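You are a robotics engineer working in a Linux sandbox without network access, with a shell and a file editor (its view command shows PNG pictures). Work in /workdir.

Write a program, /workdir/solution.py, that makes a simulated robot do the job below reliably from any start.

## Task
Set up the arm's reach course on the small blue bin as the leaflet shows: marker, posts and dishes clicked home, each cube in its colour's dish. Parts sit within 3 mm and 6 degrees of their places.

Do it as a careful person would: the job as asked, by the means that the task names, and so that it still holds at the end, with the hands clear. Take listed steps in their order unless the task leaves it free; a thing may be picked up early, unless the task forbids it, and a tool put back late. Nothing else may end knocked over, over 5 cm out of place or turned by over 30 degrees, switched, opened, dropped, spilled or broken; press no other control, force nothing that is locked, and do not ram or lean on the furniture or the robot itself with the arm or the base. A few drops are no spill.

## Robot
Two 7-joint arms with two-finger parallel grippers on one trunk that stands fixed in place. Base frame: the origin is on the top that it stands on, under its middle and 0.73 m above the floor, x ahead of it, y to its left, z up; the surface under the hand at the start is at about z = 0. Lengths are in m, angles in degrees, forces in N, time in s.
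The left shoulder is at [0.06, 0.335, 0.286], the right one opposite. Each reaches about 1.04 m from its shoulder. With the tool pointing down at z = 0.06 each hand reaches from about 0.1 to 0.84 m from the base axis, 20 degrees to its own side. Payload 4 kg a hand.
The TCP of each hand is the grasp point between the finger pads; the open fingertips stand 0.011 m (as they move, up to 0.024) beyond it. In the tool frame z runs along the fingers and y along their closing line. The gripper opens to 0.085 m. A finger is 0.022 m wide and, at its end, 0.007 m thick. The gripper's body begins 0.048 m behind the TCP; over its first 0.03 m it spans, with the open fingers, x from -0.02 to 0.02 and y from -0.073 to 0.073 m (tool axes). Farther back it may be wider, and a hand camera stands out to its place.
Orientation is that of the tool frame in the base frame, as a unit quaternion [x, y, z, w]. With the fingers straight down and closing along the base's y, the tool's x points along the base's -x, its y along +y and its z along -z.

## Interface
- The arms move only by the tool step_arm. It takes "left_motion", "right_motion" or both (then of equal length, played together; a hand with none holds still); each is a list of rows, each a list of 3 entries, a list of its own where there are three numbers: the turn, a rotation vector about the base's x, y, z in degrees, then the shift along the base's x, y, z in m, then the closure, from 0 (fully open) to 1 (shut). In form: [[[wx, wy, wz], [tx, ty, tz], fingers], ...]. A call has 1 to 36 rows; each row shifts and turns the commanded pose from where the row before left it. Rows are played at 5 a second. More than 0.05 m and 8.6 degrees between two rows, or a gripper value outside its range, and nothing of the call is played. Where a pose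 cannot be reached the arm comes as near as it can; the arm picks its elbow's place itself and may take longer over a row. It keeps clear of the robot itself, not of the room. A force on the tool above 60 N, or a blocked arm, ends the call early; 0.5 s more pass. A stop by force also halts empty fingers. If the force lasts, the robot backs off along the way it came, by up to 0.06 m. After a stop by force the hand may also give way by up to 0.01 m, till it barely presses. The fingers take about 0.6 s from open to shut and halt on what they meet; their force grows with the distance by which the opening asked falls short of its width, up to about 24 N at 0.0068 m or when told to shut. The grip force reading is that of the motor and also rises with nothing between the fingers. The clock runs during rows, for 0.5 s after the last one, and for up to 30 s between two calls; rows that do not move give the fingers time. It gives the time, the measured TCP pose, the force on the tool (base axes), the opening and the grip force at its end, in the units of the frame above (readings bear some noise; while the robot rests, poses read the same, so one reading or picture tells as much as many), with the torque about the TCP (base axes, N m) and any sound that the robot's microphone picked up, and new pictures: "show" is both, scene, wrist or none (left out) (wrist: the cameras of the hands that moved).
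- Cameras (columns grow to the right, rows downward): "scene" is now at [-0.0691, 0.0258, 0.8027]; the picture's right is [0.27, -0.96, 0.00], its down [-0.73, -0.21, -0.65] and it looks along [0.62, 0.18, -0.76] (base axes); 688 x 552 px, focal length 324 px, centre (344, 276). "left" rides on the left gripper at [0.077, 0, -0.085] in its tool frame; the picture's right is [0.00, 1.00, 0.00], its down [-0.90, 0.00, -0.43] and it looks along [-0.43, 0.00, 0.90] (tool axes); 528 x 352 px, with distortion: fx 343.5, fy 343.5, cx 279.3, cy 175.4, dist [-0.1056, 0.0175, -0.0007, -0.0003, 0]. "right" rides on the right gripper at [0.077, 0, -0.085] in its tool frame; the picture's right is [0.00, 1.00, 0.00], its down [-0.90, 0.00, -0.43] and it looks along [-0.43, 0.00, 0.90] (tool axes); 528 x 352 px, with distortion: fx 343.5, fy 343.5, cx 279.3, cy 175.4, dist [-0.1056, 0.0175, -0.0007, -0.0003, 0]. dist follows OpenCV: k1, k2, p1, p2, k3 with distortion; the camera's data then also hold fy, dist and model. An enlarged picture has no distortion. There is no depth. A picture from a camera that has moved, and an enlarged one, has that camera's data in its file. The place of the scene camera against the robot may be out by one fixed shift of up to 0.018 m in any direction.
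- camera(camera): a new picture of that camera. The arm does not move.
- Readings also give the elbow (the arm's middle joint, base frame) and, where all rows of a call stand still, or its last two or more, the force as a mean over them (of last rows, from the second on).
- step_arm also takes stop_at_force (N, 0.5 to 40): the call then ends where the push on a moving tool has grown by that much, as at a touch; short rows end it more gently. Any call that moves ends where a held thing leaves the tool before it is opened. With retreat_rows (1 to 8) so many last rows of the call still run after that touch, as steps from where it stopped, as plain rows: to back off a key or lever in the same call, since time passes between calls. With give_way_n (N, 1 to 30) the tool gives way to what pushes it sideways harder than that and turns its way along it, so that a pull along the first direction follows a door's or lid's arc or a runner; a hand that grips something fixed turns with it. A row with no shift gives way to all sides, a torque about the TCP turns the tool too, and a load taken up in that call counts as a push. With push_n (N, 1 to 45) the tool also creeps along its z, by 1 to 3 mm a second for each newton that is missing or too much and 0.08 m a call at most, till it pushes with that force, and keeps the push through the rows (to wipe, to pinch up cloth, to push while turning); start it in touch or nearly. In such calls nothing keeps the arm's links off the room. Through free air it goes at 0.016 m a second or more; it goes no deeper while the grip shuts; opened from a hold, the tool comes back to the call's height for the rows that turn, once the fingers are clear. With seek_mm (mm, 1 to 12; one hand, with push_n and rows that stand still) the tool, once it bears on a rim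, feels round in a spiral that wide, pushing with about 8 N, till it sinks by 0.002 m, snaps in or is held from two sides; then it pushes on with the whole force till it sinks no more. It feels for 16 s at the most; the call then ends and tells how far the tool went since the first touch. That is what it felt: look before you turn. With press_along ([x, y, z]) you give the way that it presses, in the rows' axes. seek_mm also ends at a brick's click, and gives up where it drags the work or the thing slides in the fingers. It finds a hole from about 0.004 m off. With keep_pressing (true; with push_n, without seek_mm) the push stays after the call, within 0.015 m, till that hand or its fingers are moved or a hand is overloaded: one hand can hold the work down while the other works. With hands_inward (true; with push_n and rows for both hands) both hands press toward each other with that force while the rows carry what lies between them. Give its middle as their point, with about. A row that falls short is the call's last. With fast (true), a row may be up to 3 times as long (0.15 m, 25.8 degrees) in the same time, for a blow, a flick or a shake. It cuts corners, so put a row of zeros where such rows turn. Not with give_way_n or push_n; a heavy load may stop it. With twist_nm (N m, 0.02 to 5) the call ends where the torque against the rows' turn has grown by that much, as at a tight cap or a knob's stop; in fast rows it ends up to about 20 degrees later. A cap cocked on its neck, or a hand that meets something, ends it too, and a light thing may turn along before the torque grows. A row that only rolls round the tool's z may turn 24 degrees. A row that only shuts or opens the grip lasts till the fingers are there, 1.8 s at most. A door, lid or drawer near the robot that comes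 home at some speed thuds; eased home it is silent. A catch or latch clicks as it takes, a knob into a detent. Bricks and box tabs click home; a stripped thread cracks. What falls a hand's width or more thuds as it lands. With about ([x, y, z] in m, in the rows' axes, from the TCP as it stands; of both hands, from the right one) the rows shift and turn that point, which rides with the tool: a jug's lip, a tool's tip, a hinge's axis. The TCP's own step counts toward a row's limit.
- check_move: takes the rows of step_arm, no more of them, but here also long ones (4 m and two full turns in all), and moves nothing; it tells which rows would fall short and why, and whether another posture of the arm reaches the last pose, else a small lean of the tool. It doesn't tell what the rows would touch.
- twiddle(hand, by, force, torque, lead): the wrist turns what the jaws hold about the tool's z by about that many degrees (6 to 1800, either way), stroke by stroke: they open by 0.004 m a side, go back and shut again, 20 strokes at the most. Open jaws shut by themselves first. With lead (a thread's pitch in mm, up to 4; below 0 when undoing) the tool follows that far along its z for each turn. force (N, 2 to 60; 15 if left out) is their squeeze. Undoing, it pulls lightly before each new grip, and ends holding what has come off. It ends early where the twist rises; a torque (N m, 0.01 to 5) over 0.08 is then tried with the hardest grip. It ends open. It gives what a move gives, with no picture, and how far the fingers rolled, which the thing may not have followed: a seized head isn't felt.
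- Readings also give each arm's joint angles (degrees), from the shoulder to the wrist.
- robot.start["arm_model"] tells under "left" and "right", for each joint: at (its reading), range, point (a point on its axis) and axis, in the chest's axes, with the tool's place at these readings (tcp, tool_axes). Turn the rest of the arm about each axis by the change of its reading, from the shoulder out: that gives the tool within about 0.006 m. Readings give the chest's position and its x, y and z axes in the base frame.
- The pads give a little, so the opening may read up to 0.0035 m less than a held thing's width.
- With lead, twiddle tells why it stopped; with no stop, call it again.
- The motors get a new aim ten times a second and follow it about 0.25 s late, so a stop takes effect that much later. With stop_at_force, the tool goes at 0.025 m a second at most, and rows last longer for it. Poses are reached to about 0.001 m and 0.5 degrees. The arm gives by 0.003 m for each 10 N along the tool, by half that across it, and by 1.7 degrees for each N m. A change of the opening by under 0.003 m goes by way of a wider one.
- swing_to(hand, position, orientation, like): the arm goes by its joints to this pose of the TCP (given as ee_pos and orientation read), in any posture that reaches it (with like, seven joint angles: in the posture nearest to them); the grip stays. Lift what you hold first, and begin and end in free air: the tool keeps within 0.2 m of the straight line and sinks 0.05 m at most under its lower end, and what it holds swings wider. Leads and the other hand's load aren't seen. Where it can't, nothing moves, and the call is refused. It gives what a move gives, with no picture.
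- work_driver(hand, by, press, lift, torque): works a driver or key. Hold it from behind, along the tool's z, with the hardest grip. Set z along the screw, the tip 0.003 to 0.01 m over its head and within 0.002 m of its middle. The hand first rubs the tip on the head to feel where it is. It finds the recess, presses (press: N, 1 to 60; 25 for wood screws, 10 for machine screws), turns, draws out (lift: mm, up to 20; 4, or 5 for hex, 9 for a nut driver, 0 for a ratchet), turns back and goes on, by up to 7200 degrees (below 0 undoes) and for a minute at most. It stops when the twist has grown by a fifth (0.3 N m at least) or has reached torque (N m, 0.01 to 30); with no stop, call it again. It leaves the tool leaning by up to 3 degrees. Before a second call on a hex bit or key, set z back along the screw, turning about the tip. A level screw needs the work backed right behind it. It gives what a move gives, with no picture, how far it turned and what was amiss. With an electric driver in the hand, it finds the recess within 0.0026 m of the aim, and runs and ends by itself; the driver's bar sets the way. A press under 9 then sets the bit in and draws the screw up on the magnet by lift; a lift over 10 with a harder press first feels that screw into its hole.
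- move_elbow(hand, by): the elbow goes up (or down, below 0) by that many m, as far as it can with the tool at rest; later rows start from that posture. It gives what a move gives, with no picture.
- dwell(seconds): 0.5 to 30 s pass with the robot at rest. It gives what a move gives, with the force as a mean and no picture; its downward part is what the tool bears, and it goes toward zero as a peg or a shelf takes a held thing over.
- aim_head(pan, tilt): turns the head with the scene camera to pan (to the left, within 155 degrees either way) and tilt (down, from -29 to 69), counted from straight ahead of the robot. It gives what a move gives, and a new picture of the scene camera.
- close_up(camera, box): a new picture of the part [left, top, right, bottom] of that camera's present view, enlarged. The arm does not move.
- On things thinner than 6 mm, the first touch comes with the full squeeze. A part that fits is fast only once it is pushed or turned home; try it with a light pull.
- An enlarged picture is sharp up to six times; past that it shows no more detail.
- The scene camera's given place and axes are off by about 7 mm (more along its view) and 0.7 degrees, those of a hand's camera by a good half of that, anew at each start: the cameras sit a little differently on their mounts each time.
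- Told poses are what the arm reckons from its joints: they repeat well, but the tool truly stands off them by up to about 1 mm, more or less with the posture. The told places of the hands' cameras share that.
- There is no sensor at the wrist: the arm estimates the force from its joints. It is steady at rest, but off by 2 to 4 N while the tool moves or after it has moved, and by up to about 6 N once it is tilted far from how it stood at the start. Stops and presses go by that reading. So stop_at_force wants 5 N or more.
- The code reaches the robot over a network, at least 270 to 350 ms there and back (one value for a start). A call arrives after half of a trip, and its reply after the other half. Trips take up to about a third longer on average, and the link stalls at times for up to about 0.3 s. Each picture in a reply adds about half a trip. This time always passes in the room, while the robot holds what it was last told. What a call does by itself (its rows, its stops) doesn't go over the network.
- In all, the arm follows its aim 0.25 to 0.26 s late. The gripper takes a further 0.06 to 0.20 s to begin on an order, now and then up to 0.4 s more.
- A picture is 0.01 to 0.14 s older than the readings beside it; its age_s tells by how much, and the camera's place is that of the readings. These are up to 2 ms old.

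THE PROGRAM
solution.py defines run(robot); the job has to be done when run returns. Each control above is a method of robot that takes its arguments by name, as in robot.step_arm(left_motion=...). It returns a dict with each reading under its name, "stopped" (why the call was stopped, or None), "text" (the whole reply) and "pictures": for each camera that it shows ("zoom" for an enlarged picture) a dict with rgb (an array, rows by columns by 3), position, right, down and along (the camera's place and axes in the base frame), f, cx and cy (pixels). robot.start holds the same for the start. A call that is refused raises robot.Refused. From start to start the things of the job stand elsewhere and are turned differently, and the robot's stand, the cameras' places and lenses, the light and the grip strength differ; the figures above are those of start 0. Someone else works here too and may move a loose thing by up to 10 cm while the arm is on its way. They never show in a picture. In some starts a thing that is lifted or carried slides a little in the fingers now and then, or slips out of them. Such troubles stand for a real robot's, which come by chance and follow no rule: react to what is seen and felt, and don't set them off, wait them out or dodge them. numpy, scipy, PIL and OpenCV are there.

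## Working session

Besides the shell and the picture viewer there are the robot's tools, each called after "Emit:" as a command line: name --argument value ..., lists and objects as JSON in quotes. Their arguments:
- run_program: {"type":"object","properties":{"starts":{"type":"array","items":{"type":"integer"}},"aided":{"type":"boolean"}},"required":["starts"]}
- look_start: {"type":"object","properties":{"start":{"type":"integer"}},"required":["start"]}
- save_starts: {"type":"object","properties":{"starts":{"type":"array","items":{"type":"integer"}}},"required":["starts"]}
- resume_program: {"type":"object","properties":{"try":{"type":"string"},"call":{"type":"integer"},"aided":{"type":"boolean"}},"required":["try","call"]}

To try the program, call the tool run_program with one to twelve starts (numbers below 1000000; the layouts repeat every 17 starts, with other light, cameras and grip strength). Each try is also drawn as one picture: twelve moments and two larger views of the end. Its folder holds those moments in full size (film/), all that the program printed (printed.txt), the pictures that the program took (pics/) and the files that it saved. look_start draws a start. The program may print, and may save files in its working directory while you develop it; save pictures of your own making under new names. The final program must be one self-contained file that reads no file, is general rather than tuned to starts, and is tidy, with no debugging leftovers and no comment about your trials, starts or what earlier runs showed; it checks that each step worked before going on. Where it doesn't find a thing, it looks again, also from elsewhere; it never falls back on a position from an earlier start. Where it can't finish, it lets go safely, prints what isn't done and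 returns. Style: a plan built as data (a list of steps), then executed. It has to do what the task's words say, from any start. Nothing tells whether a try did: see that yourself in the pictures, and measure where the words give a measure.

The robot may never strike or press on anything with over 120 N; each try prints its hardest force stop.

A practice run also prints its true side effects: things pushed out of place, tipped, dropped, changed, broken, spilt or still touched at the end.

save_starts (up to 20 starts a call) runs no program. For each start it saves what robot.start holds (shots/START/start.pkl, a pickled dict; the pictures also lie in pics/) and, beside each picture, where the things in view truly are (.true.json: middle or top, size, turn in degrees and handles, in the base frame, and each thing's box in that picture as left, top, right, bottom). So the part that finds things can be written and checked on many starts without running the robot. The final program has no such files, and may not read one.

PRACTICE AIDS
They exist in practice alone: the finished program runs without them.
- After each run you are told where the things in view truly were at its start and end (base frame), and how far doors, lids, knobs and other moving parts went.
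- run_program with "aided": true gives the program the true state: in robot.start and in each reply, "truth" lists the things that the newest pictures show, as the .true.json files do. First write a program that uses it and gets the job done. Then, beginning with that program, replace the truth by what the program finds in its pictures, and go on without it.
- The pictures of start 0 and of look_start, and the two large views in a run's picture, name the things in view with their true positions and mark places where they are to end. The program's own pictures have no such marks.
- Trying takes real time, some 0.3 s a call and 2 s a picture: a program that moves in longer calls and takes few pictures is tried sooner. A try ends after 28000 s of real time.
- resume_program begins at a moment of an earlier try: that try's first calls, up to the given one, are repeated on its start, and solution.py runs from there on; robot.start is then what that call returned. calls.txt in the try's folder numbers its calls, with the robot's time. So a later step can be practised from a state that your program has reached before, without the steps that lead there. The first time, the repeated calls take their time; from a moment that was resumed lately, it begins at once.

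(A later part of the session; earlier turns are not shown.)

```bash
cd /workdir; cat src/20_see.py
```

```text
# ---------------------------------------------------------------- seeing

def sample(image, pixels):
    """The image's values at pixel places of any shape."""
    flat = np.float32(pixels).reshape(-1, 2)
    padded = np.resize(flat, (-(-len(flat) // 1024), 1024, 2))
    values = cv2.remap(image, padded, None, cv2.INTER_LINEAR, borderMode=cv2.BORDER_REPLICATE)
    return values.reshape((-1,) + image.shape[2:])[:len(flat)].reshape(pixels.shape[:-1] + image.shape[2:])


def blur(image, sigma):
    """Gaussian blur; a wide one is done at a smaller size."""
    if sigma < 8:
        return cv2.GaussianBlur(image, (0, 0), sigma)
    small = cv2.resize(image, None, fx=3 / sigma, fy=3 / sigma, interpolation=cv2.INTER_AREA)
    return cv2.resize(cv2.GaussianBlur(small, (0, 0), 3), image.shape[1::-1], interpolation=cv2.INTER_LINEAR)


def peaks(image, apart, least, most):
    """The (column, row) of the highest local maxima, the highest first."""
    size = int(apart) * 2 + 1
    rows, columns = np.nonzero((image >= cv2.dilate(image, np.ones((size, size)))) & (image > least))
    found = []
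    for k in np.argsort(-image[rows, columns])[:50 * most]:
        if all(np.hypot(columns[k] - column, rows[k] - row) > apart for column, row in found):
            found.append((columns[k], rows[k]))
    return np.array(found[:most], int).reshape(-1, 2)


def grey_balance(rgb):
    """The colour cast, from the nearly grey pixels."""
    pixels = rgb[::3, ::3].reshape(-1, 3) + 4.0
    top = pixels.max(1)
    grey = pixels[(pixels.min(1) > 0.72 * top) & (top > 55) & (top < 245)]
    return np.median(grey / grey.mean(1, keepdims=True), 0) if len(grey) > 200 else np.ones(3)


def hue_gap(hue, colour):
    return np.abs((hue - colour.hue + 180) % 360 - 180)


def likeness(hsv, colour):
    """How much each pixel looks like the colour, from 0 to 1."""
    hue, saturation, value = np.moveaxis(hsv, -1, 0)
    return (ramp(hue_gap(hue, colour), 1.5 * colour.tolerance, 0.6 * colour.tolerance) * ramp(value, 14, 26)
            * ramp(saturation, colour.faint, colour.full) * ramp(saturation, colour.strong + 0.1, colour.strong))


class View:
    """A picture and its camera. Mount is the camera's offset from its told pose: shift, turn and the arm's sag."""

    def __init__(self, picture, mount=np.zeros(7), cast=None):
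        self.cast = grey_balance(picture["rgb"]) if cast is None else cast
        self.rgb = np.float32((picture["rgb"] + 4.0) / self.cast)
        self.size = np.array(self.rgb.shape[1::-1])
        self.focal = picture["f"]
        self.centre = np.array([picture["cx"], picture["cy"]])
        self.lens = np.array(picture.get("dist", np.zeros(5)), float)
        self.told = make_pose(np.stack([picture[k] for k in ("right", "down", "along")], 1), picture["position"])
        self.hsv = cv2.cvtColor(blur(self.rgb, 0.7), cv2.COLOR_RGB2HSV)
        self.glare = blur(np.float32(picture["rgb"].max(2) > 242), 0.7)
        self.free = np.ones(self.rgb.shape[:2], np.float32)
        self.set_mount(mount)

    def set_mount(self, mount):
        offset = make_pose(Rotation.from_rotvec(mount[3:6]).as_matrix(), mount[:3])
        self.camera = shifted(self.told @ offset, -mount[6] * UP)
        self.eye = self.camera[:3, 3]

    def project(self, points):
        x, y, depth = np.moveaxis(to_local(self.camera, points), -1, 0)
        depth = np.maximum(depth, 1e-3)
        x, y = x / depth, y / depth
        k1, k2, p1, p2 = self.lens[:4]
        square = np.minimum(x * x + y * y, 2.5)
        radial = 1 + square * (k1 + k2 * square)
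        return np.stack([x * radial + 2 * p1 * x * y + p2 * (square + 2 * x * x),
                         y * radial + 2 * p2 * x * y + p1 * (square + 2 * y * y)], -1) * self.focal + self.centre

    def on_level(self, pixels, height):
        """Where the pixels' rays meet a level plane."""
        flat = (np.reshape(pixels, (-1, 1, 2)) - self.centre) / self.focal
        flat = cv2.undistortPoints(flat, np.eye(3), self.lens)[:, 0]
        rays = np.column_stack([flat, np.ones(len(flat))]) @ self.camera[:3, :3].T
        points = self.eye + rays * ((height - self.eye[2]) / np.minimum(rays[:, 2], -1e-3))[:, None]
        return points.reshape(np.shape(pixels)[:-1] + (3,))

    def cover(self, points):
        """Marks the pixels as blocked that lie within the hull of the points."""
        cv2.fillConvexPoly(self.free, cv2.convexHull(np.int32(self.project(points).round())), 0)

    def shows(self, pixels, border=2):
        return ((pixels >= border) & (pixels <= self.size - 1 - border)).all(-1) & (sample(self.free, pixels) > 0.5)

    def scale(self, point):
        """Pixels for each m at a point."""
        return self.focal / max(to_local(self.camera, point)[2], 0.05)

    def mask(self, colour, scale):
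        """Where the colour shows. White is what outshines its surroundings; glare takes on the colour beside it."""
        if colour is not WHITE:
            like = np.float32(likeness(self.hsv, colour))
            return np.maximum(like, self.glare * (0.3 + 0.7 * ramp(blur(like, 0.006 * scale), 0.02, 0.12)))
        _, saturation, value = np.moveaxis(self.hsv, -1, 0)
        shrink = min(1.0, 400 / scale)
        small = cv2.resize(np.uint8(np.minimum(value, 255)), None, fx=shrink, fy=shrink, interpolation=cv2.INTER_AREA)
        around = cv2.resize(cv2.medianBlur(small, int(0.04 * scale * shrink) * 2 + 1), value.shape[::-1]) + 1.0
        white = np.float32(ramp(value / around, 1.03, 1.25) * ramp(saturation, 0.24, 0.13))
        disc = cv2.getStructuringElement(cv2.MORPH_ELLIPSE, (int(0.0045 * scale) * 2 + 1,) * 2)
        return cv2.morphologyEx(white, cv2.MORPH_CLOSE, disc)


def find_rings(view, around, half):
    """The middles of the plate's ringed holes within half (x, y) of a level pose, as pixels of the view."""
    step = max(0.0003, 0.6 / view.scale(around[:3, 3]))
    x, y = np.meshgrid(*(np.arange(-h, h, step) for h in half))
    pixels = view.project(to_world(around, np.stack([x, y, 0 * x], -1)))
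    flat = sample(np.ascontiguousarray(view.rgb.min(2)), pixels)
    reach = int(0.0105 / step)
    radius = np.hypot(*np.mgrid[-reach:reach + 1, -reach:reach + 1]) * step
    ring = np.float32(ramp(radius, 0.0050, 0.0060) - 0.7 * ramp(radius, 0.0075, 0.0085))
    match = cv2.matchTemplate(flat, ring, cv2.TM_CCOEFF_NORMED)
    whole = cv2.erode(np.uint8(view.shows(pixels)), np.uint8(radius < 0.009))[reach:-reach, reach:-reach]
    found = []
    for column, row in peaks(match * whole, 0.015 / step, 0.68, 25):
        patch = match[max(row - 1, 0):row + 2, max(column - 1, 0):column + 2]
        if patch.shape == (3, 3):
            fine = [(line[0] - line[2]) / min(2 * (line[0] - 2 * line[1] + line[2]), -1e-9)
                    for line in (patch[1], patch[:, 1])]
            found.append([*((np.array([column, row]) + np.clip(fine, -1, 1) + reach) * step - half), 0])
    return view.project(to_world(around, np.reshape(found, (-1, 3))))


def find_plate(view, near):
    """The plate's pose from its holes and its stripe, or None."""
    pixels = find_rings(view, level_pose(*near[:2], PLATE_TOP, 0), np.array([0.24, 0.24]))
    if len(pixels) < 7:
        return None
    rings = view.on_level(pixels, PLATE_TOP)
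    yellow = likeness(view.hsv, PLASTIC["yellow"])
    best, best_score = None, 0
    for ring, hole in itertools.product(rings[:8], HOLES):
        rotations = turn("z", np.radians(np.arange(0, 360, 2)))
        poses = make_pose(rotations, ring - rotations @ hole)
        misses = np.linalg.norm(to_world(poses, HOLES)[:, :, None] - rings, axis=-1).min(2)
        holes = ramp(misses, 0.012, 0.002).sum(1)
        striped = sample(yellow, view.project(to_world(poses, STRIPE[4:-4:3]))).mean(1)
        scores = np.where((holes > 6) & (striped > 0.25), holes + 3 * striped, 0)
        if scores.max() > best_score:
            best, best_score = poses[scores.argmax()], scores.max()
    return best


def match_holes(view, plate):
    """The holes (plate frame) that the view shows and their pixels, given the plate's pose within 2 cm."""
    pixels = find_rings(view, plate, np.array([0.080, 0.127]))
    if not len(pixels):
        return HOLES[:0], pixels
    rings = to_local(plate, view.on_level(pixels, plate[2, 3]))
    holes = HOLES[cdist(rings, HOLES).argmin(1)]
    offsets = rings - holes
    agree = np.linalg.norm(offsets - np.median(offsets, 0), axis=1) < 0.006
    return holes[agree], pixels[agree]


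def adjust(sightings, plate, with_mount=False):
    """Fits the plate's pose to (view, holes, pixels) sightings, and the camera's mount too if asked."""
    start = np.concatenate([plate[:2, 3], [yaw_of(plate)], np.zeros(7 * with_mount)])
    leeway = np.array([1, 1, 0.05] + [0.01] * 3 + [0.02] * 3 + [0.0003] if with_mount else [1, 1, 0.01])

    def misses(values):
        pose, found = level_pose(*values[:2], PLATE_TOP, values[2]), []
        for view, holes, pixels in sightings:
            if with_mount:
                view.set_mount(values[3:])
            found.append((view.project(to_world(pose, holes)) - pixels).ravel())
        return np.concatenate(found)

    def misfit(values):
        errors = misses(values) / 0.4
        return np.concatenate([(values - start) / leeway, errors / (1 + errors ** 2 / 4) ** 0.25])

    values = least_squares(misfit, start, x_scale=0.001).x
    return level_pose(*values[:2], PLATE_TOP, values[2]), values[3:], np.median(np.abs(misses(values)))


def find_leaflet(view):
    """The leaflet's pose and a score, from its three black drawings of the plate."""
    drawings = [(-0.133, 0.194, -0.21), (0.001, 0.062, -0.21), (0.136, 0.067, 0.0)]
    inner = [(x, y, 0) for x in (-0.018, 0, 0.018) for y in (-0.024, -0.008, 0.012, 0.032)]
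    outer = [(x, y, 0) for x in (-0.041, 0.041) for y in (-0.034, -0.012, 0.010, 0.034)]
    dark, bright = (Easel.on_sheet([to_world(level_pose(x, y, 0, lean), spots)[:, :2] for x, y, lean in drawings])
                    for spots in (inner, outer))
    light = np.log(view.rgb.mean(2))
    smooth = blur(light, 1.5)

    def score(values):
        poses = level_pose(values[:, 0], values[:, 1], 0, values[:, 2])
        total = 0
        for inside, outside in zip(dark, bright):
            pixels = view.project(to_world(poses, np.concatenate([inside, outside])))
            shade = sample(smooth, pixels)
            low, high = shade[:, :len(inside)], shade[:, len(inside):]
            contrast = high.mean(1) - low.mean(1) - high.std(1) - 0.5 * low.std(1)
            total = total + np.tanh(np.maximum(contrast, 0)) * view.shows(pixels).all(1)
        return total * (((view.eye - poses[:, :3, 3]) * poses[:, :3, 1]).sum(1) < 0)

    size = 0.022 * view.focal / 0.5
    yaws = np.radians(np.arange(0, 360, 4))
    guesses = [np.zeros((1, 3))]
    for pixel in peaks(blur(light, 2 * size) - blur(light, 0.6 * size), size, 0.08, 25):
        for middle in dark.mean(1):
            places = view.on_level(pixel, middle[2]) - turn("z", yaws) @ middle
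            guesses.append(np.column_stack([places[:, :2], yaws]))
    guesses = np.concatenate(guesses)
    random = np.random.default_rng(0)
    for spread in (0.012, 0.008, 0.005, 0.003, 0.002):
        kept = guesses[np.argsort(-score(guesses))[:25]]
        guesses = np.concatenate([kept] + [kept + random.normal(0, spread, kept.shape) * (1, 1, 6) for _ in range(60)])
    scores = score(guesses)
    x, y, yaw = guesses[scores.argmax()]
    return level_pose(x, y, 0, yaw), scores.max()


# Score tells how well the shape fits; alone, how surely it is this part: it shows in full and its colour ends at
# its outline. Tint goes from 0, where it has another part's colour, to 1.
Sighting = namedtuple("Sighting", "pose score alone tint", defaults=(0.0, 0.0, 0.5))
Outline = namedtuple("Outline", "points normals rim")


class Fitter:
    """Fits a part's shape to a view: by its colour's outline first, then by the edges."""

    # Brightness and two colour differences, the latter weighted up since shadows have none.
    CHANNELS = np.float32([[0.33, 0.34, 0.33], [1.2, -1.2, 0], [0.6, 0.6, -1.2]])
    # From coarse to fine: how far to each side of the outline the picture is probed, and the weight of the edges.
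    STAGES = ((0.006, 0), (0.004, 0), (0.0025, 0.5), (0.0015, 1), (0.001, 1), (0.0006, 1))

    def __init__(self, view, part, near, obstacles=()):
        self.view, self.part, self.obstacles = view, part, obstacles
        self.scale = view.scale(near)
        self.like = np.float32(view.mask(part.colour, self.scale))
        self.channels = blur(view.rgb @ self.CHANNELS.T, 0.7)
        self.random = np.random.default_rng(0)

    def outline(self, pose):
        """The visible edge points, their normals in the picture, and which lie on the body's rim."""
        shape, view = self.part.shape, self.view
        eye = to_local(pose, view.eye)
        points, directions, body = shape.edges(eye)
        pixels = view.project(to_world(pose, points))
        along = unit(view.project(to_world(pose, points + 1e-4 * directions)) - pixels)
        normals = along[:, ::-1] * (1, -1)
        normals *= np.where(((pixels - pixels[body].mean(0)) * normals).sum(1) < 0, -1, 1)[:, None]
        beyond = (normals @ pixels[body].T).max(1) - (normals * pixels).sum(1)
        seen = ~hidden([Obstacle(shape, np.eye(4), 0, False)], points, eye, 0.0001) & view.shows(pixels)
        return Outline(points[seen], normals[seen], (body & (beyond < 0.0004 * self.scale))[seen])

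    def uncovered(self, pose):
        outline = self.outline(pose)
        if not self.obstacles or not len(outline.points):
            return outline
        clear = ~hidden(self.obstacles, to_world(pose, outline.points), self.view.eye, 0.0015)
        return Outline(*(values[clear] for values in outline))

    def contrast(self, pixels, normals, step):
        ahead, behind = (sample(self.channels, pixels + sign * step * normals) for sign in (1, -1))
        return np.linalg.norm(ahead - behind, axis=-1) / (ahead[..., 0] + behind[..., 0] + 30) * 2

    def colour_step(self, pixels, outline, step):
        """The mean likeness just inside the body's rim, and just outside it."""
        pixels, normals = pixels[..., outline.rim, :], outline.normals[outline.rim]
        inward = min(step, 0.6 * self.part.shape.radius * self.scale)
        return [sample(self.like, pixels + np.multiply.outer(np.array([0.4, 1.0]) * far, normals).reshape(
            (2,) + (1,) * (pixels.ndim - 2) + normals.shape)).mean((0, -1)) for far in (-inward, step)]

    def tint(self, pixels):
        """How clearly the pixels have the part's hue rather than another of the kit. Those in glare don't tell."""
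        colour, palette = self.part.colour, (PAPER if self.part.kind == "cube" else PLASTIC).values()
        if colour not in palette:
            return 1.0
        hsv = cv2.cvtColor(sample(self.view.rgb, pixels), cv2.COLOR_RGB2HSV)
        telling = (np.any([likeness(hsv, other) > 0.3 for other in palette], 0)
                   & (sample(self.view.glare, pixels) < 0.2) & self.view.shows(pixels))
        if not telling.any():
            return 0.5
        off = {other: np.median(hue_gap(hsv[telling][:, 0], other)) for other in palette}
        lead = -off.pop(colour) + min(off.values())
        return 0.5 + np.clip(lead / 20, -0.5, 0.5) * ramp(telling.mean(), 0.005, 0.04)

    def end_marks(self, pose):
        """How clearly the edges show that tell a pegged part's ends apart: its peg and the rings on its top."""
        points, normals, _ = self.uncovered(pose)
        telling = (np.hypot(*points.T[:2]) < self.part.shape.radius - 0.001) & (points[:, 2] <= self.part.shape.high)
        if not telling.any():
            return 0.0
        contrast = self.contrast(self.view.project(to_world(pose, points[telling])), normals[telling], 1)
        return (contrast / (contrast + 0.15)).sum() / (telling.sum() + 3)

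    def refit(self, start, spread, **frame):
        """Like fit, but a pose close to start holds unless one farther off is clearly better."""
        close = self.fit(start, np.array(spread) / 3, self.STAGES[3:], **frame)
        far = close if close.score > 0.9 else self.fit(start, spread, self.STAGES, **frame)
        return far if far.score > close.score + 0.05 else close

    def fit(self, start, spread, stages, axes=np.eye(3), pivot=None):
        """The best pose near start. Spread is how far it may be off: shifts (m), then turns (degrees)."""
        pivot = self.part.shape.middle if pivot is None else pivot
        spread = np.array(spread) * np.repeat([1, np.pi / 180], 3)
        basis = np.diag(spread)[spread > 0]

        def posed(values):
            change = np.atleast_2d(values) @ basis
            rotations = Rotation.from_rotvec(change[:, 3:] @ axes.T).as_matrix() @ start[:3, :3]
            return make_pose(rotations, to_world(start, pivot) + change[:, :3] @ axes.T - rotations @ pivot)

        values, scatter = np.zeros(len(basis)), np.eye(len(basis))
        for step, edge_weight in stages:
            outline = (self.outline if step > 0.003 else self.uncovered)(posed(values)[0])
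            if outline.rim.sum() < 8:
                return Sighting(start)
            trials = self.random.multivariate_normal(values, scatter, 70 * len(basis))
            pixels = self.view.project(to_world(posed(trials), outline.points))
            inside, outside = self.colour_step(pixels, outline, max(step, 0.0012) * self.scale + 1)
            scores = inside - outside
            if edge_weight:
                contrast = self.contrast(pixels, outline.normals, max(0.6 * step * self.scale, 1))
                scores = scores + edge_weight * (contrast / (contrast + 0.15)).mean(1)
            if step == 0.004 and scores.max() < 0.2:
                return Sighting(start)
            best = trials[np.argsort(0.003 * (trials ** 2).sum(1) - scores)[:7 * len(basis)]]
            values, scatter = best.mean(0), 1.3 * np.cov(best.T) + 0.08 * scatter

        for reach in (0.0010, 0.0007, 0.0005):
            outline = self.uncovered(posed(values)[0])
            if outline.rim.sum() < 8:
                return Sighting(start)
            pixels = self.view.project(to_world(posed(np.vstack([values, values + 1e-3 * np.eye(len(basis))])),
                                                outline.points))
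            slopes = ((pixels[1:] - pixels[0]) * outline.normals).sum(-1).T / 1e-3
            offsets, strength = self.nearest_edges(pixels[0], outline.normals, reach * self.scale + 1.5)
            noise = 0.0002 * self.scale + 0.3
            change = np.zeros(len(basis))
            for _ in range(5):
                weights = strength / (1 + ((offsets - slopes @ change) / noise) ** 2) / (2 * noise ** 2)
                change = np.linalg.solve(slopes.T * weights @ slopes + np.eye(len(basis)),
                                         slopes.T * weights @ offsets - values)
            values = values + change
        tolerance = (0.0009 if self.part.kind in ("cube", "holder") else 0.0004) * self.scale + 0.6
        support = np.mean(strength * (np.abs(offsets - slopes @ change) < tolerance))
        pose = posed(values)[0]
        rim, normals = pixels[0][outline.rim], outline.normals[outline.rim]
        middle = self.view.project(to_world(pose, self.part.shape.middle))
        inside = np.mean([sample(self.like, rim + share * (middle - rim)) for share in (0.2, 0.4, 0.65)], 0)
        outside = np.mean([sample(self.like, rim + (far * self.scale + 1.5) * normals) for far in (0.002, 0.005)], 0)
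        ending = ramp(outside / (inside.mean() + 1e-6), 0.7, 0.3).mean()
        share = len(outline.points) / max(len(self.outline(pose).points), 1)
        whole = self.view.shows(self.view.project(to_world(pose, self.part.shape.edges(UP)[0]))).mean()
        tint = self.tint(np.linspace(rim, middle[None], 14)[1:-2])
        score = support * ramp(inside.mean(), -0.1, 0.7) * ramp(share * whole, 0.2, 0.5) * ramp(tint, 0.2, 0.45)
        alone = ramp(share * whole, 0.3, 0.75) * ramp(ending, 0.4, 0.85) * ramp(tint, 0.2, 0.7)
        return Sighting(pose, score, alone, tint)

    def nearest_edges(self, pixels, normals, reach):
        """For each pixel the offset of the clearest edge along its normal, and how clear that is (0 to 1)."""
        steps = np.linspace(-reach, reach, 21)
        probes = pixels[:, None] + steps[:, None] * normals[:, None]
        ahead, behind = (sample(self.channels, probes + sign * normals[:, None]) for sign in (1, -1))
        profile = np.linalg.norm(ahead - behind, axis=-1)
        before, middle, after = profile[:, :-2], profile[:, 1:-1], profile[:, 2:]
        crest = np.sqrt(middle) * (middle >= before) * (middle >= after) * (1 - 0.5 * (steps[1:-1] / reach) ** 2)
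        pick = np.arange(len(pixels)), crest.argmax(1)
        fine = (before - after)[pick] / np.minimum(2 * (before - 2 * middle + after)[pick], -1e-6)
        contrast = 2 * middle[pick] / ((ahead + behind)[:, 1:-1, 0][pick] + 30)
        offsets = steps[1:-1][pick[1]] + np.clip(fine, -0.5, 0.5) * (steps[1] - steps[0])
        return offsets, ramp(contrast, 0.03, 0.10) * (crest[pick] > 0)


def resting_pose(shape, rotation, spot):
    """The pose of a shape that touches the floor in this orientation, with its middle over a spot on it."""
    height = -((shape.edges(UP)[0] - shape.middle) @ rotation[2]).min()
    return make_pose(rotation, spot + height * UP - rotation @ shape.middle)


def tilted(tilts, step):
    """Rotations that tilt a thing by each of the angles toward every side, step apart (degrees)."""
    return [turn("z", np.radians(side)) @ turn("y", np.radians(tilt))
            for tilt in tilts for side in range(0, 360 if tilt % 180 else 1, step)]


def stance_rotations(part, stance):
    """The orientations from which a part is fitted that is "upright", "lying" or "propped" on something."""
    if stance == "lying":
        return tilted(LYING[part.kind], 45)
    if stance == "propped":
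        return tilted({"cube": (0, 28), "post": (70, 110)}.get(part.kind, (0, 25, 65, 115, 155, 180)), 45)
    yaws = {"holder": range(0, 180, 15), "cube": range(0, 90, 30)}.get(part.kind, [0])
    return turn("z", np.radians(yaws))


def freedom(part, pose, propped, shifts, angle):
    """The spread and the axes for fitting a loose part. Unless it is propped, it only slides and turns on the level."""
    symmetric = isinstance(part.shape, Round)
    if propped:
        return dict(spread=(*shifts, angle, angle, 0 if symmetric else angle), axes=pose[:3, :3])
    spins = symmetric and abs(pose[2, 2]) > 0.99
    return dict(spread=(*shifts[:2], 0, 0, 0, 0 if spins else angle), axes=turn("z", yaw_of(pose)))


def colour_patches(fitter, world):
    """The pixels where a part's colour gathers, but for those on the known things of that colour."""
    view, part, colour = fitter.view, fitter.part, fitter.part.name.split()[0]
    size = min(part.shape.radius, 0.02) * fitter.scale
    like = fitter.like * view.free
    pixels = peaks(blur(like, 0.6 * size) - 0.7 * blur(like, 2.0 * size), 1.5 * size, 0.12, 14)
    twins = [to_world(twin.pose, twin.shape.edges(UP)[0]) for twin in world.parts.values()
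             if twin is not part and twin.name.startswith(colour) and (twin.home or twin.score > CERTAIN)]
    for twin in twins + [to_world(world.plate, STRIPE)] * (colour == "yellow"):
        outline = cv2.convexHull(np.float32(view.project(twin)))
        pixels = [pixel for pixel in pixels if cv2.pointPolygonTest(outline, np.float32(pixel), True) < -2]
    return pixels


def footings(fitter, world, pixels, stance):
    """The spots on which a part that shows at one of the pixels may rest."""
    view, part, holder = fitter.view, fitter.part, fitter.part is world.holder
    for pixel, floor in itertools.product(pixels, (0,) if holder else (0, HOLDER_TOP, LID_FLOOR, PLATE_TOP)):
        sunk = PEG * (part.pegged and stance == "upright" and floor in (HOLDER_TOP, PLATE_TOP))
        height = {"upright": part.shape.middle[2] - sunk, "lying": part.shape.radius, "propped": 0.022}[stance]
        middle = view.on_level(pixel, floor + height)
        if ((holder or world.floor(middle) == floor) and np.linalg.norm(middle - world.plate[:3, 3]) < 0.6
                and not hidden(fitter.obstacles, middle, view.eye, 0.006)
                and all(np.linalg.norm(middle - place) > 0.03 for place in part.ruled_out)):
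            yield np.append(middle[:2], floor - sunk + 0.005 * (stance == "propped"))


def spot(view, world, part, obstacles):
    """The best sighting of a loose part anywhere in a view, and whether it is propped on something."""
    fitter = Fitter(view, part, view.on_level(view.size / 2, 0.03), obstacles)
    pixels = colour_patches(fitter, world)
    best, best_propped = Sighting(None), False
    for stance, trust, tries in (("upright", 1, 5), ("lying", 0.9, 4), ("propped", 0.75, 2 * part.strayed)):
        propped = stance == "propped"
        spread = ((0.005, 0.04), 8) if part is world.holder else ([0.008 if propped else 0.005] * 3, 20)
        for footing in itertools.islice(footings(fitter, world, pixels, stance), tries):
            if best.score > trust * CERTAIN:
                break
            for rotation in stance_rotations(part, stance):
                start = resting_pose(part.shape, rotation, footing)
                seen = fitter.fit(start, stages=Fitter.STAGES, **freedom(part, start, propped, *spread))
                if trust * seen.score * seen.alone > best.score:
                    best, best_propped = seen._replace(score=trust * seen.score * seen.alone), propped
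    return best, best_propped


def visible_share(view, part, pose, obstacles):
    corners = to_world(pose, part.shape.edges(UP)[0][::3])
    return (view.shows(view.project(corners)) & ~hidden(obstacles, corners, view.eye, 0.002)).mean()


def follow(view, part, obstacles):
    """A new sighting of a loose part near its known pose. One with a peg that lies may be end for end."""
    fitter = Fitter(view, part, part.middle, obstacles)
    if part.middle[2] > PLATE_TOP and abs(part.pose[2, 2]) > 0.9 and not part.propped:
        return fitter.refit(part.pose, (0.002, 0.002, 0.001, 2, 2, 6 * (part.kind == "cube")))
    seen = fitter.refit(part.pose, **freedom(part, part.pose, part.propped, [0.004] * 3, 6))
    if part.pegged and abs(part.pose[2, 2]) < 0.5:
        flipped = seen.pose @ make_pose(turn("x", np.pi), 2 * part.shape.middle)
        if fitter.end_marks(flipped) > fitter.end_marks(seen.pose) + 0.02:
            return seen._replace(pose=flipped)
    return seen


def seated_fit(view, world, part, obstacles):
    """A sighting of a part at its place, where it can only be off by the play that its seat leaves."""
    start = world.landing(part)
    fitter = Fitter(view, part, start[:3, 3], obstacles)
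    if part.pegged:
        return fitter.refit(start, (0.0003, 0.0003, 0, 2.5, 2.5, 0), pivot=PEG * UP)
    start = shifted(start, np.clip((part.pose - start)[:3, 3], -0.005, 0.005) * (1, 1, 0))
    if part.kind == "dish":
        return fitter.refit(start, (0.002, 0.002, 0, 1.5, 1.5, 0), pivot=PIN * UP)
    flat = fitter.refit(start, (0.002, 0.002, 0, 0, 0, 4))
    perched = flat if flat.score > 0.7 else fitter.refit(shifted(start, 0.003 * UP), (0.004, 0.004, 0.002, 8, 8, 6))
    return perched if perched.score > flat.score + 0.15 else flat


def held_fit(view, part, pose, spread):
    """A sighting of a held part. Spread counts across the fingers' closing line, along it, and upward."""
    axes = turn("z", np.arctan2(-pose[0, 1], pose[1, 1]))
    return Fitter(view, part, to_world(pose, part.shape.middle)).refit(pose, spread, axes=axes)
```

```bash
cd /workdir; cat src/30_plan.py
```

```text
# ---------------------------------------------------------------- planning

class Arm:
    """One arm's kinematics, from the model that the robot tells, and the mount of its camera."""

    def __init__(self, start, side):
        model = start["arm_model"][side]
        axes, origin = np.array(start["chest axes"]).T, np.array(start["chest position"])
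        self.side = side
        self.mount = np.zeros(7)
        self.calibrated = False
        self.casts = []
        self.grip_middles = [0.0]
        self.told = np.radians(model["at"])
        self.limits = np.radians(model["range"]).T
        self.points = np.array(model["point"]) @ axes.T + origin
        self.axes = unit(np.array(model["axis"]) @ axes.T)
        self.tool = make_pose(Rotation.from_matrix(axes @ np.array(model["tool_axes"]).T).as_matrix(),
                              axes @ model["tcp"] + origin)
        tool, points, axes = (values[0] for values in self.forward(np.zeros((1, 7))))
        self.signs = np.sign(axes[:, 1] + axes[:, 2])
        self.stretched = tool[:3, :3]
        self.shoulder = np.append(points[0, :2], points[1, 2])
        self.upper, self.fore, self.hand = np.diff([*points[1::2, 2], tool[2, 3]])
        outward = np.sign(self.shoulder[1])
        self.parking = make_pose(turn("z", np.radians(-120 * outward)) @ TOOL_DOWN, (0.24, 0.62 * outward, 0.40))

    def forward(self, joints):
        """Tool poses, points on the joints and the joints' axes for rows of joint angles."""
        rotation, shift = np.tile(np.eye(3), (len(joints), 1, 1)), np.zeros((len(joints), 3))
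        points, axes = [], []
        for point, axis, angle in zip(self.points, self.axes, (joints - self.told).T):
            points.append(rotation @ point + shift)
            axes.append(rotation @ axis)
            rotation = rotation @ Rotation.from_rotvec(angle[:, None] * axis).as_matrix()
            shift = points[-1] - rotation @ point
        return make_pose(rotation, shift) @ self.tool, np.stack(points, 1), np.stack(axes, 1)

    def inverse(self, tools):
        """Joint angles with the elbow up for rows of tool poses, and the room (radians) left to the limits."""
        aims = tools[:, :3, 3].copy()
        for _ in range(3):
            reach = aims - self.hand * tools[:, :3, 2] - self.shoulder
            bend = np.arccos(np.clip(((reach ** 2).sum(1) - self.upper ** 2 - self.fore ** 2)
                                     / (2 * self.upper * self.fore), -1, 1))
            pan = np.arctan2(reach[:, 1], reach[:, 0])
            lift = (np.arctan2(np.hypot(reach[:, 0], reach[:, 1]), reach[:, 2])
                    - np.arctan2(self.fore * np.sin(bend), self.upper + self.fore * np.cos(bend)))
            wrist = (turn("z", pan) @ turn("y", lift + bend)).swapaxes(1, 2) @ tools[:, :3, :3] @ self.stretched.T
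            pitch = np.arccos(np.clip(wrist[:, 2, 2], -1, 1))
            joints = self.signs * np.stack([pan, lift, 0 * pan, bend, np.arctan2(wrist[:, 1, 2], wrist[:, 0, 2]),
                                            pitch, np.arctan2(wrist[:, 2, 1], -wrist[:, 2, 0])], 1)
            misses = tools[:, :3, 3] - self.forward(joints)[0][:, :3, 3]
            aims += misses
        room = np.minimum(joints - self.limits[0], self.limits[1] - joints).min(1)
        room = np.minimum.reduce([room, pitch - np.radians(12), bend - np.radians(12)])
        return joints, np.where(np.linalg.norm(misses, axis=1) < 0.008, room, -1)

    def balls(self, joints, hand, tools=None):
        """Centres (a set for each row of joints) and radii of the hand's balls, then of the arm's."""
        found, points, _ = self.forward(joints)
        shoulder, elbow, wrist = (points[:, None, k] for k in (1, 3, 5))
        shares = np.linspace(0.4, 1, 5)[:, None], np.linspace(0.15, 1, 7)[:, None]
        centres = [to_world(found if tools is None else tools, hand[:, :3]),
                   shoulder + shares[0] * (elbow - shoulder), elbow + shares[1] * (wrist - elbow)]
        return np.concatenate(centres, 1), np.concatenate([hand[:, 3], [0.05] * 4, [0.07], [0.05] * 6, [0.06]])


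def finger_reach(opening):
    """How far the fingertips stand beyond the TCP."""
    return np.sqrt(0.057 ** 2 - (opening / 2 - 0.0051) ** 2) - 0.032


def both_sides(balls):
    balls = np.array(balls, float)
    return np.concatenate([balls, balls[balls[:, 1] > 0] * (1, -1, 1, 1)])


def finger_balls(opening):
    """Balls (x, y, z, radius in the tool frame) that cover the fingers."""
    half, tip = opening / 2, finger_reach(opening)
    pads = [(x, half + 0.0035, tip - back, 0.0037) for x in (-0.0075, 0, 0.0075) for back in (0.0035, 0.015, 0.028)]
    return both_sides(pads + [(0, half + 0.008, tip - back, 0.007) for back in (0.014, 0.027)])


def body_balls(opening):
    """Balls that cover the rest of the hand and its cameras."""
    half, tip = opening / 2, finger_reach(opening)
    links = [(x, half + 0.008, tip - 0.044, 0.011) for x in (-0.006, 0.006)]
    links += list(np.linspace((0, half + 0.024, tip - 0.05, 0.012), (0, 0.060, -0.08, 0.014), 4))
    palm = [(0, 0.015, -0.068, 0.021), (0, 0.025, -0.09, 0.022), (-0.042, 0, -0.095, 0.019), (-0.042, 0, -0.112, 0.019)]
    stem = [(0, 0, z, 0.043) for z in np.linspace(-0.125, -0.265, 5)]
    cameras = [(0.081, 0, -0.098, 0.024), (0.055, 0, -0.112, 0.012), (0.062, 0, -0.155, 0.023), (0.062, 0.03, -0.155, 0.023)]
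    return both_sides(links + palm + stem + cameras)


def hand_hulls(opening):
    """Sets of corners (tool frame) around the pads, knuckles and links, which the hand's camera can't see past."""
    half, tip = opening / 2, finger_reach(opening)
    pad = [(half + out, tip - back) for out in (0, 0.008) for back in (0.0005, 0.038)]
    knuckle = [(half + out, tip - back) for out, back in ((0.007, 0.012), (0.016, 0.019), (0.021, 0.04), (0.002, 0.038),
                                                          (0.001, 0.06), (0.02, 0.06))]
    link = [(half + 0.010, tip - 0.042), (half + 0.028, tip - 0.042), (0.075, -0.075), (half + 0.005, tip - 0.07)]
    return [np.array([(x, side * y, z) for x in (-FINGER_HALF, FINGER_HALF) for y, z in corners])
            for corners in (pad, knuckle, link) for side in (-1, 1)]


def load_balls(part, grip):
    """Small balls on a held part; grip is its pose in the tool frame."""
    points = to_world(grip, part.shape.edges(np.array([1.0, 0, 0]))[0][::3])
    return np.concatenate([points, np.full(points.shape[:-1] + (1,), 0.002)], -1)


def clearance(obstacles, centres, radii, fingers=0):
    """The least gap beyond the margins for each set of balls, and the same but for fingers near a floor."""
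    least = roomy = np.full(centres.shape[:-2], np.inf)
    for item in obstacles:
        gaps = item.shape.distance(to_local(item.pose, centres)) - radii - item.margin
        least = np.minimum(least, gaps.min(-1))
        roomy = np.minimum(roomy, gaps[..., fingers * item.floor:].min(-1))
    return least, roomy


class Router:
    """Finds postures that lead clear of everything from start to goal. Barred lists (from, to) pairs to leave out."""

    def __init__(self, arm, obstacles, hand, start, goal, barred=()):
        self.arm, self.obstacles, self.hand, self.barred = arm, obstacles + [LOW_AIR], hand, barred
        self.ends = np.array([start, goal])
        self.tools = arm.forward(self.ends)[0]
        self.slack = self.gaps(self.ends) - 0.002
        self.limits = arm.limits + [[0.05], [-0.05]]

    def route(self):
        """The route over postures near the straight way, or else through a narrow passage; None if there is none."""
        raised, room = self.arm.inverse(np.concatenate([shifted(self.tools, UP * z) for z in (0.04, 0.08, 0.15, 0.25)]))
        lifted = [np.linspace(*self.ends, 7) - np.eye(7)[1] * angle for angle in (0.15, 0.3, 0.5)]
        scattered = np.repeat(lifted[1], 12, 0) + RANDOM.normal(0, 0.3, (84, 7))
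        nodes = np.clip(np.concatenate([raised[room > 0.05], *lifted, scattered]), *self.limits)
        route = self.shortest(nodes[self.free(nodes)])
        return self.passage() if route is None else route

    def gaps(self, joints):
        return clearance(self.obstacles, *self.arm.balls(joints, self.hand))[0]

    def free(self, joints):
        """Whether postures keep their distance from everything. Near the route's ends, less will do."""
        away = cdist(self.arm.forward(joints)[0][:, :3, 3], self.tools[:, :3, 3])
        return self.gaps(joints) >= np.minimum((self.slack + 0.2 * away).min(1), 0.02)

    def clear(self, first, second):
        return (not any(np.abs(np.array(pair) - [first, second]).max() < 0.05 for pair in self.barred)
                and self.free(np.linspace(first, second, int(3 + np.abs(second - first).sum() / 0.03))).all())

    def shortest(self, nodes):
        """The shortest clear route over some of the nodes, or None."""
        nodes = np.concatenate([self.ends, nodes])
        places = self.arm.forward(nodes)[0][:, :3, 3]
        lengths = (0.3 + cdist(nodes, nodes, "chebyshev") + 0.15 * cdist(nodes, nodes, "cityblock")
                   + 3 * cdist(places, places))
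        checked = {}
        while len(checked) < 200:
            before = dijkstra(lengths, indices=0, return_predecessors=True)[1]
            if before[1] < 0:
                break
            route = [1]
            while route[0] != 0:
                route.insert(0, before[route[0]])
            for leg in zip(route, route[1:]):
                checked[leg] = checked.get(leg) or self.clear(*nodes[list(leg)])
                if not checked[leg]:
                    lengths[leg] = np.inf
                    break
            else:
                return nodes[route]
        return None

    def passage(self):
        """Grows a tree of free postures from each end till they meet. Gives the route through them, or None."""
        trees = [[[end]] for end in self.ends]
        for side in (0, 1) * 125:
            own, other = (np.array([branch[-1] for branch in trees[k]]) for k in (side, 1 - side))
            joining = np.argsort(cdist(other, own).min(1) + RANDOM.uniform(0, 0.5, len(other)))[:3]
            around = RANDOM.choice(np.concatenate([own, other]), 9) + RANDOM.normal(0, (1, 1, 0, 1, 1, 1, 0.5), (9, 7))
            aims = np.concatenate([other[joining], np.clip(around, *self.limits)])
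            roots = cdist(aims, own).argmin(1)
            shares = np.minimum(1, 0.9 / (np.abs(aims - own[roots]).sum(1, keepdims=True) + 1e-9))
            lines = np.linspace(own[roots], own[roots] + shares * (aims - own[roots]), 21, axis=1)[:, 1:]
            counts = self.free(lines.reshape(-1, 7)).reshape(len(aims), -1).cumprod(1).sum(1)
            for k, (root, line, count) in enumerate(zip(roots, lines, counts)):
                if k < len(joining) and count == len(line) and shares[k] == 1:
                    return self.shortened((trees[side][root] + trees[1 - side][joining[k]][::-1])[::1 - 2 * side])
                if count > 2:
                    trees[side].append(trees[side][root] + [line[count - 2]])
        return None

    def shortened(self, route):
        """The route without the postures that can be skipped."""
        kept = [0]
        while kept[-1] < len(route) - 1:
            skips = (k for k in range(len(route) - 1, kept[-1] + 1, -1) if self.clear(route[kept[-1]], route[k]))
            kept.append(next(skips, kept[-1] + 1))
        return np.array(route)[kept]


def approach(tools):
    """The way out from tool poses: straight up by LIFT, then back along the fingers to the hover pose."""
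    up = LIFT * np.array([0, 0.5, 1, 1, 1, 1])[:, None]
    back = BACK / 3 * np.array([0, 0, 0, 1, 2, 3])[:, None]
    tools = tools[..., None, :, :]
    return shifted(tools, up * UP - back * tools[..., :3, 2])


def serving_costs(arm, world, part, tools, grips, spare, leeway=0.0):
    """How awkward it is to take or leave the part at each tool pose; infinite where it can't be done."""
    ways = approach(tools)
    count = ways.shape[1]
    joints, room = arm.inverse(ways.reshape(-1, 4, 4))
    joints, room = joints.reshape(-1, count, 7), room.reshape(-1, count).min(1)
    usable = (room > 0.06 - 25 * leeway) & (np.ptp(joints, axis=1).max(1) < 0.9)
    costs = np.full(len(tools), np.inf)
    if usable.any():
        ways, grips, obstacles = ways[usable], grips[usable], world.obstacles(without=part)
        fingers = np.concatenate([finger_balls(part.width), finger_balls(part.width + spare)])
        hand = np.concatenate([fingers, body_balls(part.width + spare)])
        balls = arm.balls(joints[usable].reshape(-1, 7), hand, ways.reshape(-1, 4, 4))
        least, roomy = (gaps.reshape(-1, count).min(1) for gaps in clearance(obstacles, *balls, len(fingers)))
        load = to_world(ways[:, 2:] @ grips[:, None], load_balls(part, np.eye(4))[:, :3])
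        carried = clearance(obstacles, load, 0.001)[0].min(1)
        middles = to_world(ways[:, 0] @ grips, part.shape.middle[None])[:, 0]
        blind = sum(hidden(obstacles, middles, to_world(ways[:, k], CAMERA_PLACE[None])[:, 0]) for k in (2, -1))
        costs[usable] = np.where((least > -leeway) & (carried > -4 * leeway),
                                 2.5 * ramp(roomy, 0.018, 0) ** 2 + ramp(carried, 0.008, 0) + 2.0 * blind
                                 + ramp(room[usable], 0.35, 0.06), np.inf)
    return costs, joints[:, -1]


def spun(part, pose):
    """The poses that look the same as this one and keep the y axis, along which the fingers close, level."""
    poses = pose @ make_pose(turn("z", part.shape.spins))
    return poses[np.abs(poses[:, 2, 1]) < 0.3]


# Pick and place are tool poses; grip is the part's pose in the tool frame.
Move = namedtuple("Move", "cost arm pick grip spare place")


def off_floor(tools, floor, opening, reach, least=0.0):
    """The tool poses, raised till the fingertips' corners clear the floor, and by least in any case."""
    corners = [(x, side * opening / 2, reach) for x in (-FINGER_HALF, FINGER_HALF) for side in (-1, 1)]
    short = floor + 0.002 - to_world(tools, corners)[..., 2].min(-1)
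    return shifted(tools, np.maximum(short, least)[..., None] * UP)


def contact(shape, grips, reach):
    """How much of a part's body lies between the pads, as a share of what makes a full grip."""
    x, _, z = np.moveaxis(to_world(grips, np.linspace(shape.low, shape.high, 40)[:, None] * UP), -1, 0)
    padded = (np.abs(x) < FINGER_HALF) & (z < reach) & (z > reach - 0.037)
    return padded.mean(-1) * (shape.high - shape.low) / min(shape.high - shape.low, 0.016)


def best_picks(arm, world, part, joints, tools, grips, costs, spare, leeway=0.0):
    """From each column of a table of tool poses, the cheapest that clears the part and its surroundings."""
    opening = part.width + spare
    hand = np.concatenate([finger_balls(opening) + (0, 0, 0, 0.005), body_balls(opening)])
    free = (part.shape.distance(to_world(np.linalg.inv(grips), hand[:, :3])) - hand[:, 3]).min(-1)
    tried = np.isfinite(costs) & (free > -0.003) & (tilt_of(tools) > 179 - STEEPEST)
    costs = np.where(tried, costs + 0.8 * np.radians(180 - tilt_of(tools)) ** 2, np.inf)
    for failed in part.failed_picks:
        alike = np.einsum("...ij,ij->...j", tools[..., :3, :3], failed[:3, :3])
        costs += 2.0 * (np.abs(alike[..., 1]) > 0.85) + 2.0 * (alike.sum(-1) > 2.5)
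    if tried.any():
        serving, postures = serving_costs(arm, world, part, tools[tried], grips[tried], spare, leeway)
        costs[tried] += serving + 0.25 * np.abs(postures - joints).max(1) + 0.1 * np.abs(postures[:, 6])
    return [Move(costs[best, k], arm, tools[best, k], grips[best, k], spare, None)
            for k, best in enumerate(costs.argmin(0)) if costs[best, k] < np.inf]


def square_picks(arm, world, part, joints, pose):
    """For each style and each lean of the tool against the part, the best way to take it at a pose."""
    shape, reach, bases = part.shape, finger_reach(part.width), spun(part, pose)[:, None]
    leans = np.radians(np.arange(-180, 180, 10))
    rotations = TOOL_DOWN @ turn("y", leans)
    lowest = {"dish": 0.005, "cube": 0.011}.get(part.kind, max(PEG + 0.004, shape.height - 0.046))
    heights = np.where(np.cos(leans) > 0.2, lowest + 0.010 * np.cos(leans) + FINGER_HALF * np.abs(np.sin(leans)),
                       shape.middle[2])
    usual = bases @ make_pose(rotations, heights[:, None] * UP - (reach - 0.010) * rotations[:, :, 2])
    for spare, higher in STYLES if len(bases) else ():
        tools = off_floor(usual, world.floor(to_world(pose, shape.middle)), part.width + spare, reach, higher)
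        grips = np.linalg.inv(tools) @ bases
        held = contact(shape, grips, reach)
        costs = 2 * ramp(held, 1, 0.5) + 8 * np.abs(bases[..., 2, 1]) + 1.2 * (leans - 0.1) ** 2 + 200 * higher
        yield from best_picks(arm, world, part, joints, tools, grips, np.where(held > 0.5, costs, np.inf), spare)


def rough_picks(arm, world, part, joints, pose):
    """Ways to get the part's middle between the fingers, however it is turned against them."""
    shape, reach, middle = part.shape, finger_reach(part.width), to_world(pose, part.shape.middle)
    for spare in (spare for spare in ROUGH_SPARES if part.width + spare <= FULL_OPENING):
        yaws, leans, rolls, offsets = RANDOM.uniform(-1, 1, (4, 250, 12)) * np.c_[[np.pi, 1.05, 0.4, 0.008]][..., None]
        rotations = turn("z", yaws) @ TOOL_DOWN @ turn("y", leans) @ turn("x", rolls)
        places = middle + offsets[..., None] * rotations[..., 0] - (reach - 0.004) * rotations[..., 2]
        tools = off_floor(make_pose(rotations, places), world.floor(middle), part.width + spare, reach)
        grips = np.linalg.inv(tools) @ pose
        held = contact(shape, grips, reach)
        costs = 3 * ramp(held, 1, 0.3) + 3 * np.abs(rolls) + 100 * np.abs(offsets) + 3 * np.abs(grips[..., 1, 2])
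        costs = np.where(held > 0.3, costs + 60 * spare, np.inf)
        yield from best_picks(arm, world, part, joints, tools, grips, costs, spare, leeway=0.001)


def place_options(move, world, part, goals):
    """The move, completed for each of the goals that it can serve. The cheapest come first."""
    tools = goals @ np.linalg.inv(move.grip)
    tools = tools[tilt_of(tools) > 179 - STEEPEST]
    if not len(tools):
        return []
    costs, postures = serving_costs(move.arm, world, part, tools, np.broadcast_to(move.grip, tools.shape), LET_GO)
    costs += 0.2 * np.abs(postures - move.arm.inverse(move.pick[None])[0]).max(1)
    return [move._replace(cost=move.cost + costs[k], place=tools[k]) for k in np.argsort(costs) if costs[k] < np.inf]


def direct_move(picks, world, part):
    """The cheapest of the picks that can take the part straight to its place and keep that in view, or None."""
    best = None
    for pick in picks:
        if best is not None and pick.cost > best.cost:
            break
        if -45 < np.degrees(np.arctan2(pick.grip[0, 2], -pick.grip[2, 2])) < 65:
            for move in place_options(pick, world, part, spun(part, world.landing(part)))[:1]:
                best = move if best is None or move.cost < best.cost else best
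    return best


def side_moves(picks, world, part, rotations):
    """Moves that set the part down on a free spot of the table in one of the orientations, turned any way.

    The more upright it ends, the earlier the move comes.
    """
    if not picks:
        return []
    cells = table_cells(world)
    cells = cells[Delaunay(np.array(world.table_spots)[:, :2]).find_simplex(cells[:, :2]) >= 0]
    room = gap([item for item in world.obstacles(without=part) if item is not TABLE], cells + 0.015 * UP)
    costs = 3 * ramp(room, 0.10, 0.04) + 4 * np.linalg.norm(cells - picks[0].pick[:3, 3], axis=1)
    spots = []
    for k in np.argsort(costs):
        if room[k] > 0.04 and len(spots) < 4 and all(np.linalg.norm(cells[k] - other) > 0.07 for other in spots):
            spots.append(cells[k])
    rotations = [turn("z", yaw) @ rotation for yaw in np.radians(np.arange(0, 360, 30)) for rotation in rotations]
    goals = np.reshape([resting_pose(part.shape, rotation, cell) for cell in spots for rotation in rotations], (-1, 4, 4))
    moves = [move for pick in picks[:36] for move in place_options(pick, world, part, goals)[:3]]
    return sorted(moves, key=lambda move: move.cost + tilt_of(move.place @ move.grip) / 12)


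def set_down_rotations(part, most=180):
    """The orientations, tilted by less than most, in which a part may be set down. A dish on edge falls on its hub."""
    tilts = {"cube": [0], "dish": [0, 47, -47, 75, -75, 90, -90]}.get(part.kind, [0, 90, -90])
    return turn("y", np.radians([tilt for tilt in tilts if abs(tilt) < max(most, 1)]))


def can_carry(move, world, part):
    """Whether there is a route for the held part from the pick to the place."""
    hand = np.concatenate([finger_balls(part.width), body_balls(part.width), load_balls(part, move.grip)])
    ends = move.arm.inverse(approach(np.array([move.pick, move.place]))[:, -1])[0]
    return Router(move.arm, world.obstacles(without=part), hand, *ends).route() is not None


def table_cells(world):
    """Points 3 cm apart on what is level around the plate."""
    x, y = np.mgrid[-0.6:0.6:0.03, -0.6:0.6:0.03].reshape(2, -1)
    cells = to_world(world.plate, np.column_stack([x, y, 0 * x])[np.hypot(x, y) < 0.6])
    cells[:, 2] = world.floor(cells)
    return cells


def best_view(arm, world, hand, joints, target, distance, points, weights, earlier, facing):
    """The tool pose whose camera looks at target and sees the most weight of the points from the front, or None.

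    It keeps to small moves, or, with earlier views given, to turns unlike theirs.
    """
    sides = [(0, 0)] + list(itertools.product(np.radians(np.arange(0, 360, 45)), np.radians([18, 36])))
    rolls = turn("z", np.radians(np.arange(0, 360, 30)))
    obstacles, covers = world.obstacles(), world.fixtures()
    best, best_worth = None, 0
    for bearing, lean in sides:
        rotations = turn("z", bearing) @ turn("y", lean) @ TOOL_DOWN @ rolls @ turn("x", np.radians(-7))
        eye = target + distance * turn("z", bearing) @ turn("y", lean) @ UP
        tools = make_pose(rotations, eye) @ np.linalg.inv(make_pose(CAMERA_AXES, CAMERA_PLACE))
        postures, room = arm.inverse(tools)
        usable = (room > 0.1) & (clearance(obstacles, *arm.balls(postures, hand, tools))[0] > 0.015)
        if not usable.any():
            continue
        x, y, depth = np.moveaxis((points - eye) @ rotations, -1, 0)
        shown = (np.abs(x) < 0.68 * depth) & (np.abs(y) < 0.45 * depth) & ((y < 0.17 * depth) | (np.abs(x) < 0.28 * depth))
        seen = (shown & (depth < 0.6) & ~hidden(covers, points, eye)) @ weights / weights.sum()
        worth = seen * (unit(eye - target) @ facing) * (1 - 0.06 * np.abs(postures - joints).max(1))
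        if len(earlier):
            alike = np.einsum("nij,mij->nm", tools[:, :3, :3], np.array(earlier)[:, :3, :3]).max(1)
            worth = seen * (0.2 + np.arccos(np.clip((alike - 1) / 2, 0, 1)))
        if (worth * usable).max() > best_worth:
            best, best_worth = tools[(worth * usable).argmax()], (worth * usable).max()
    return best
```

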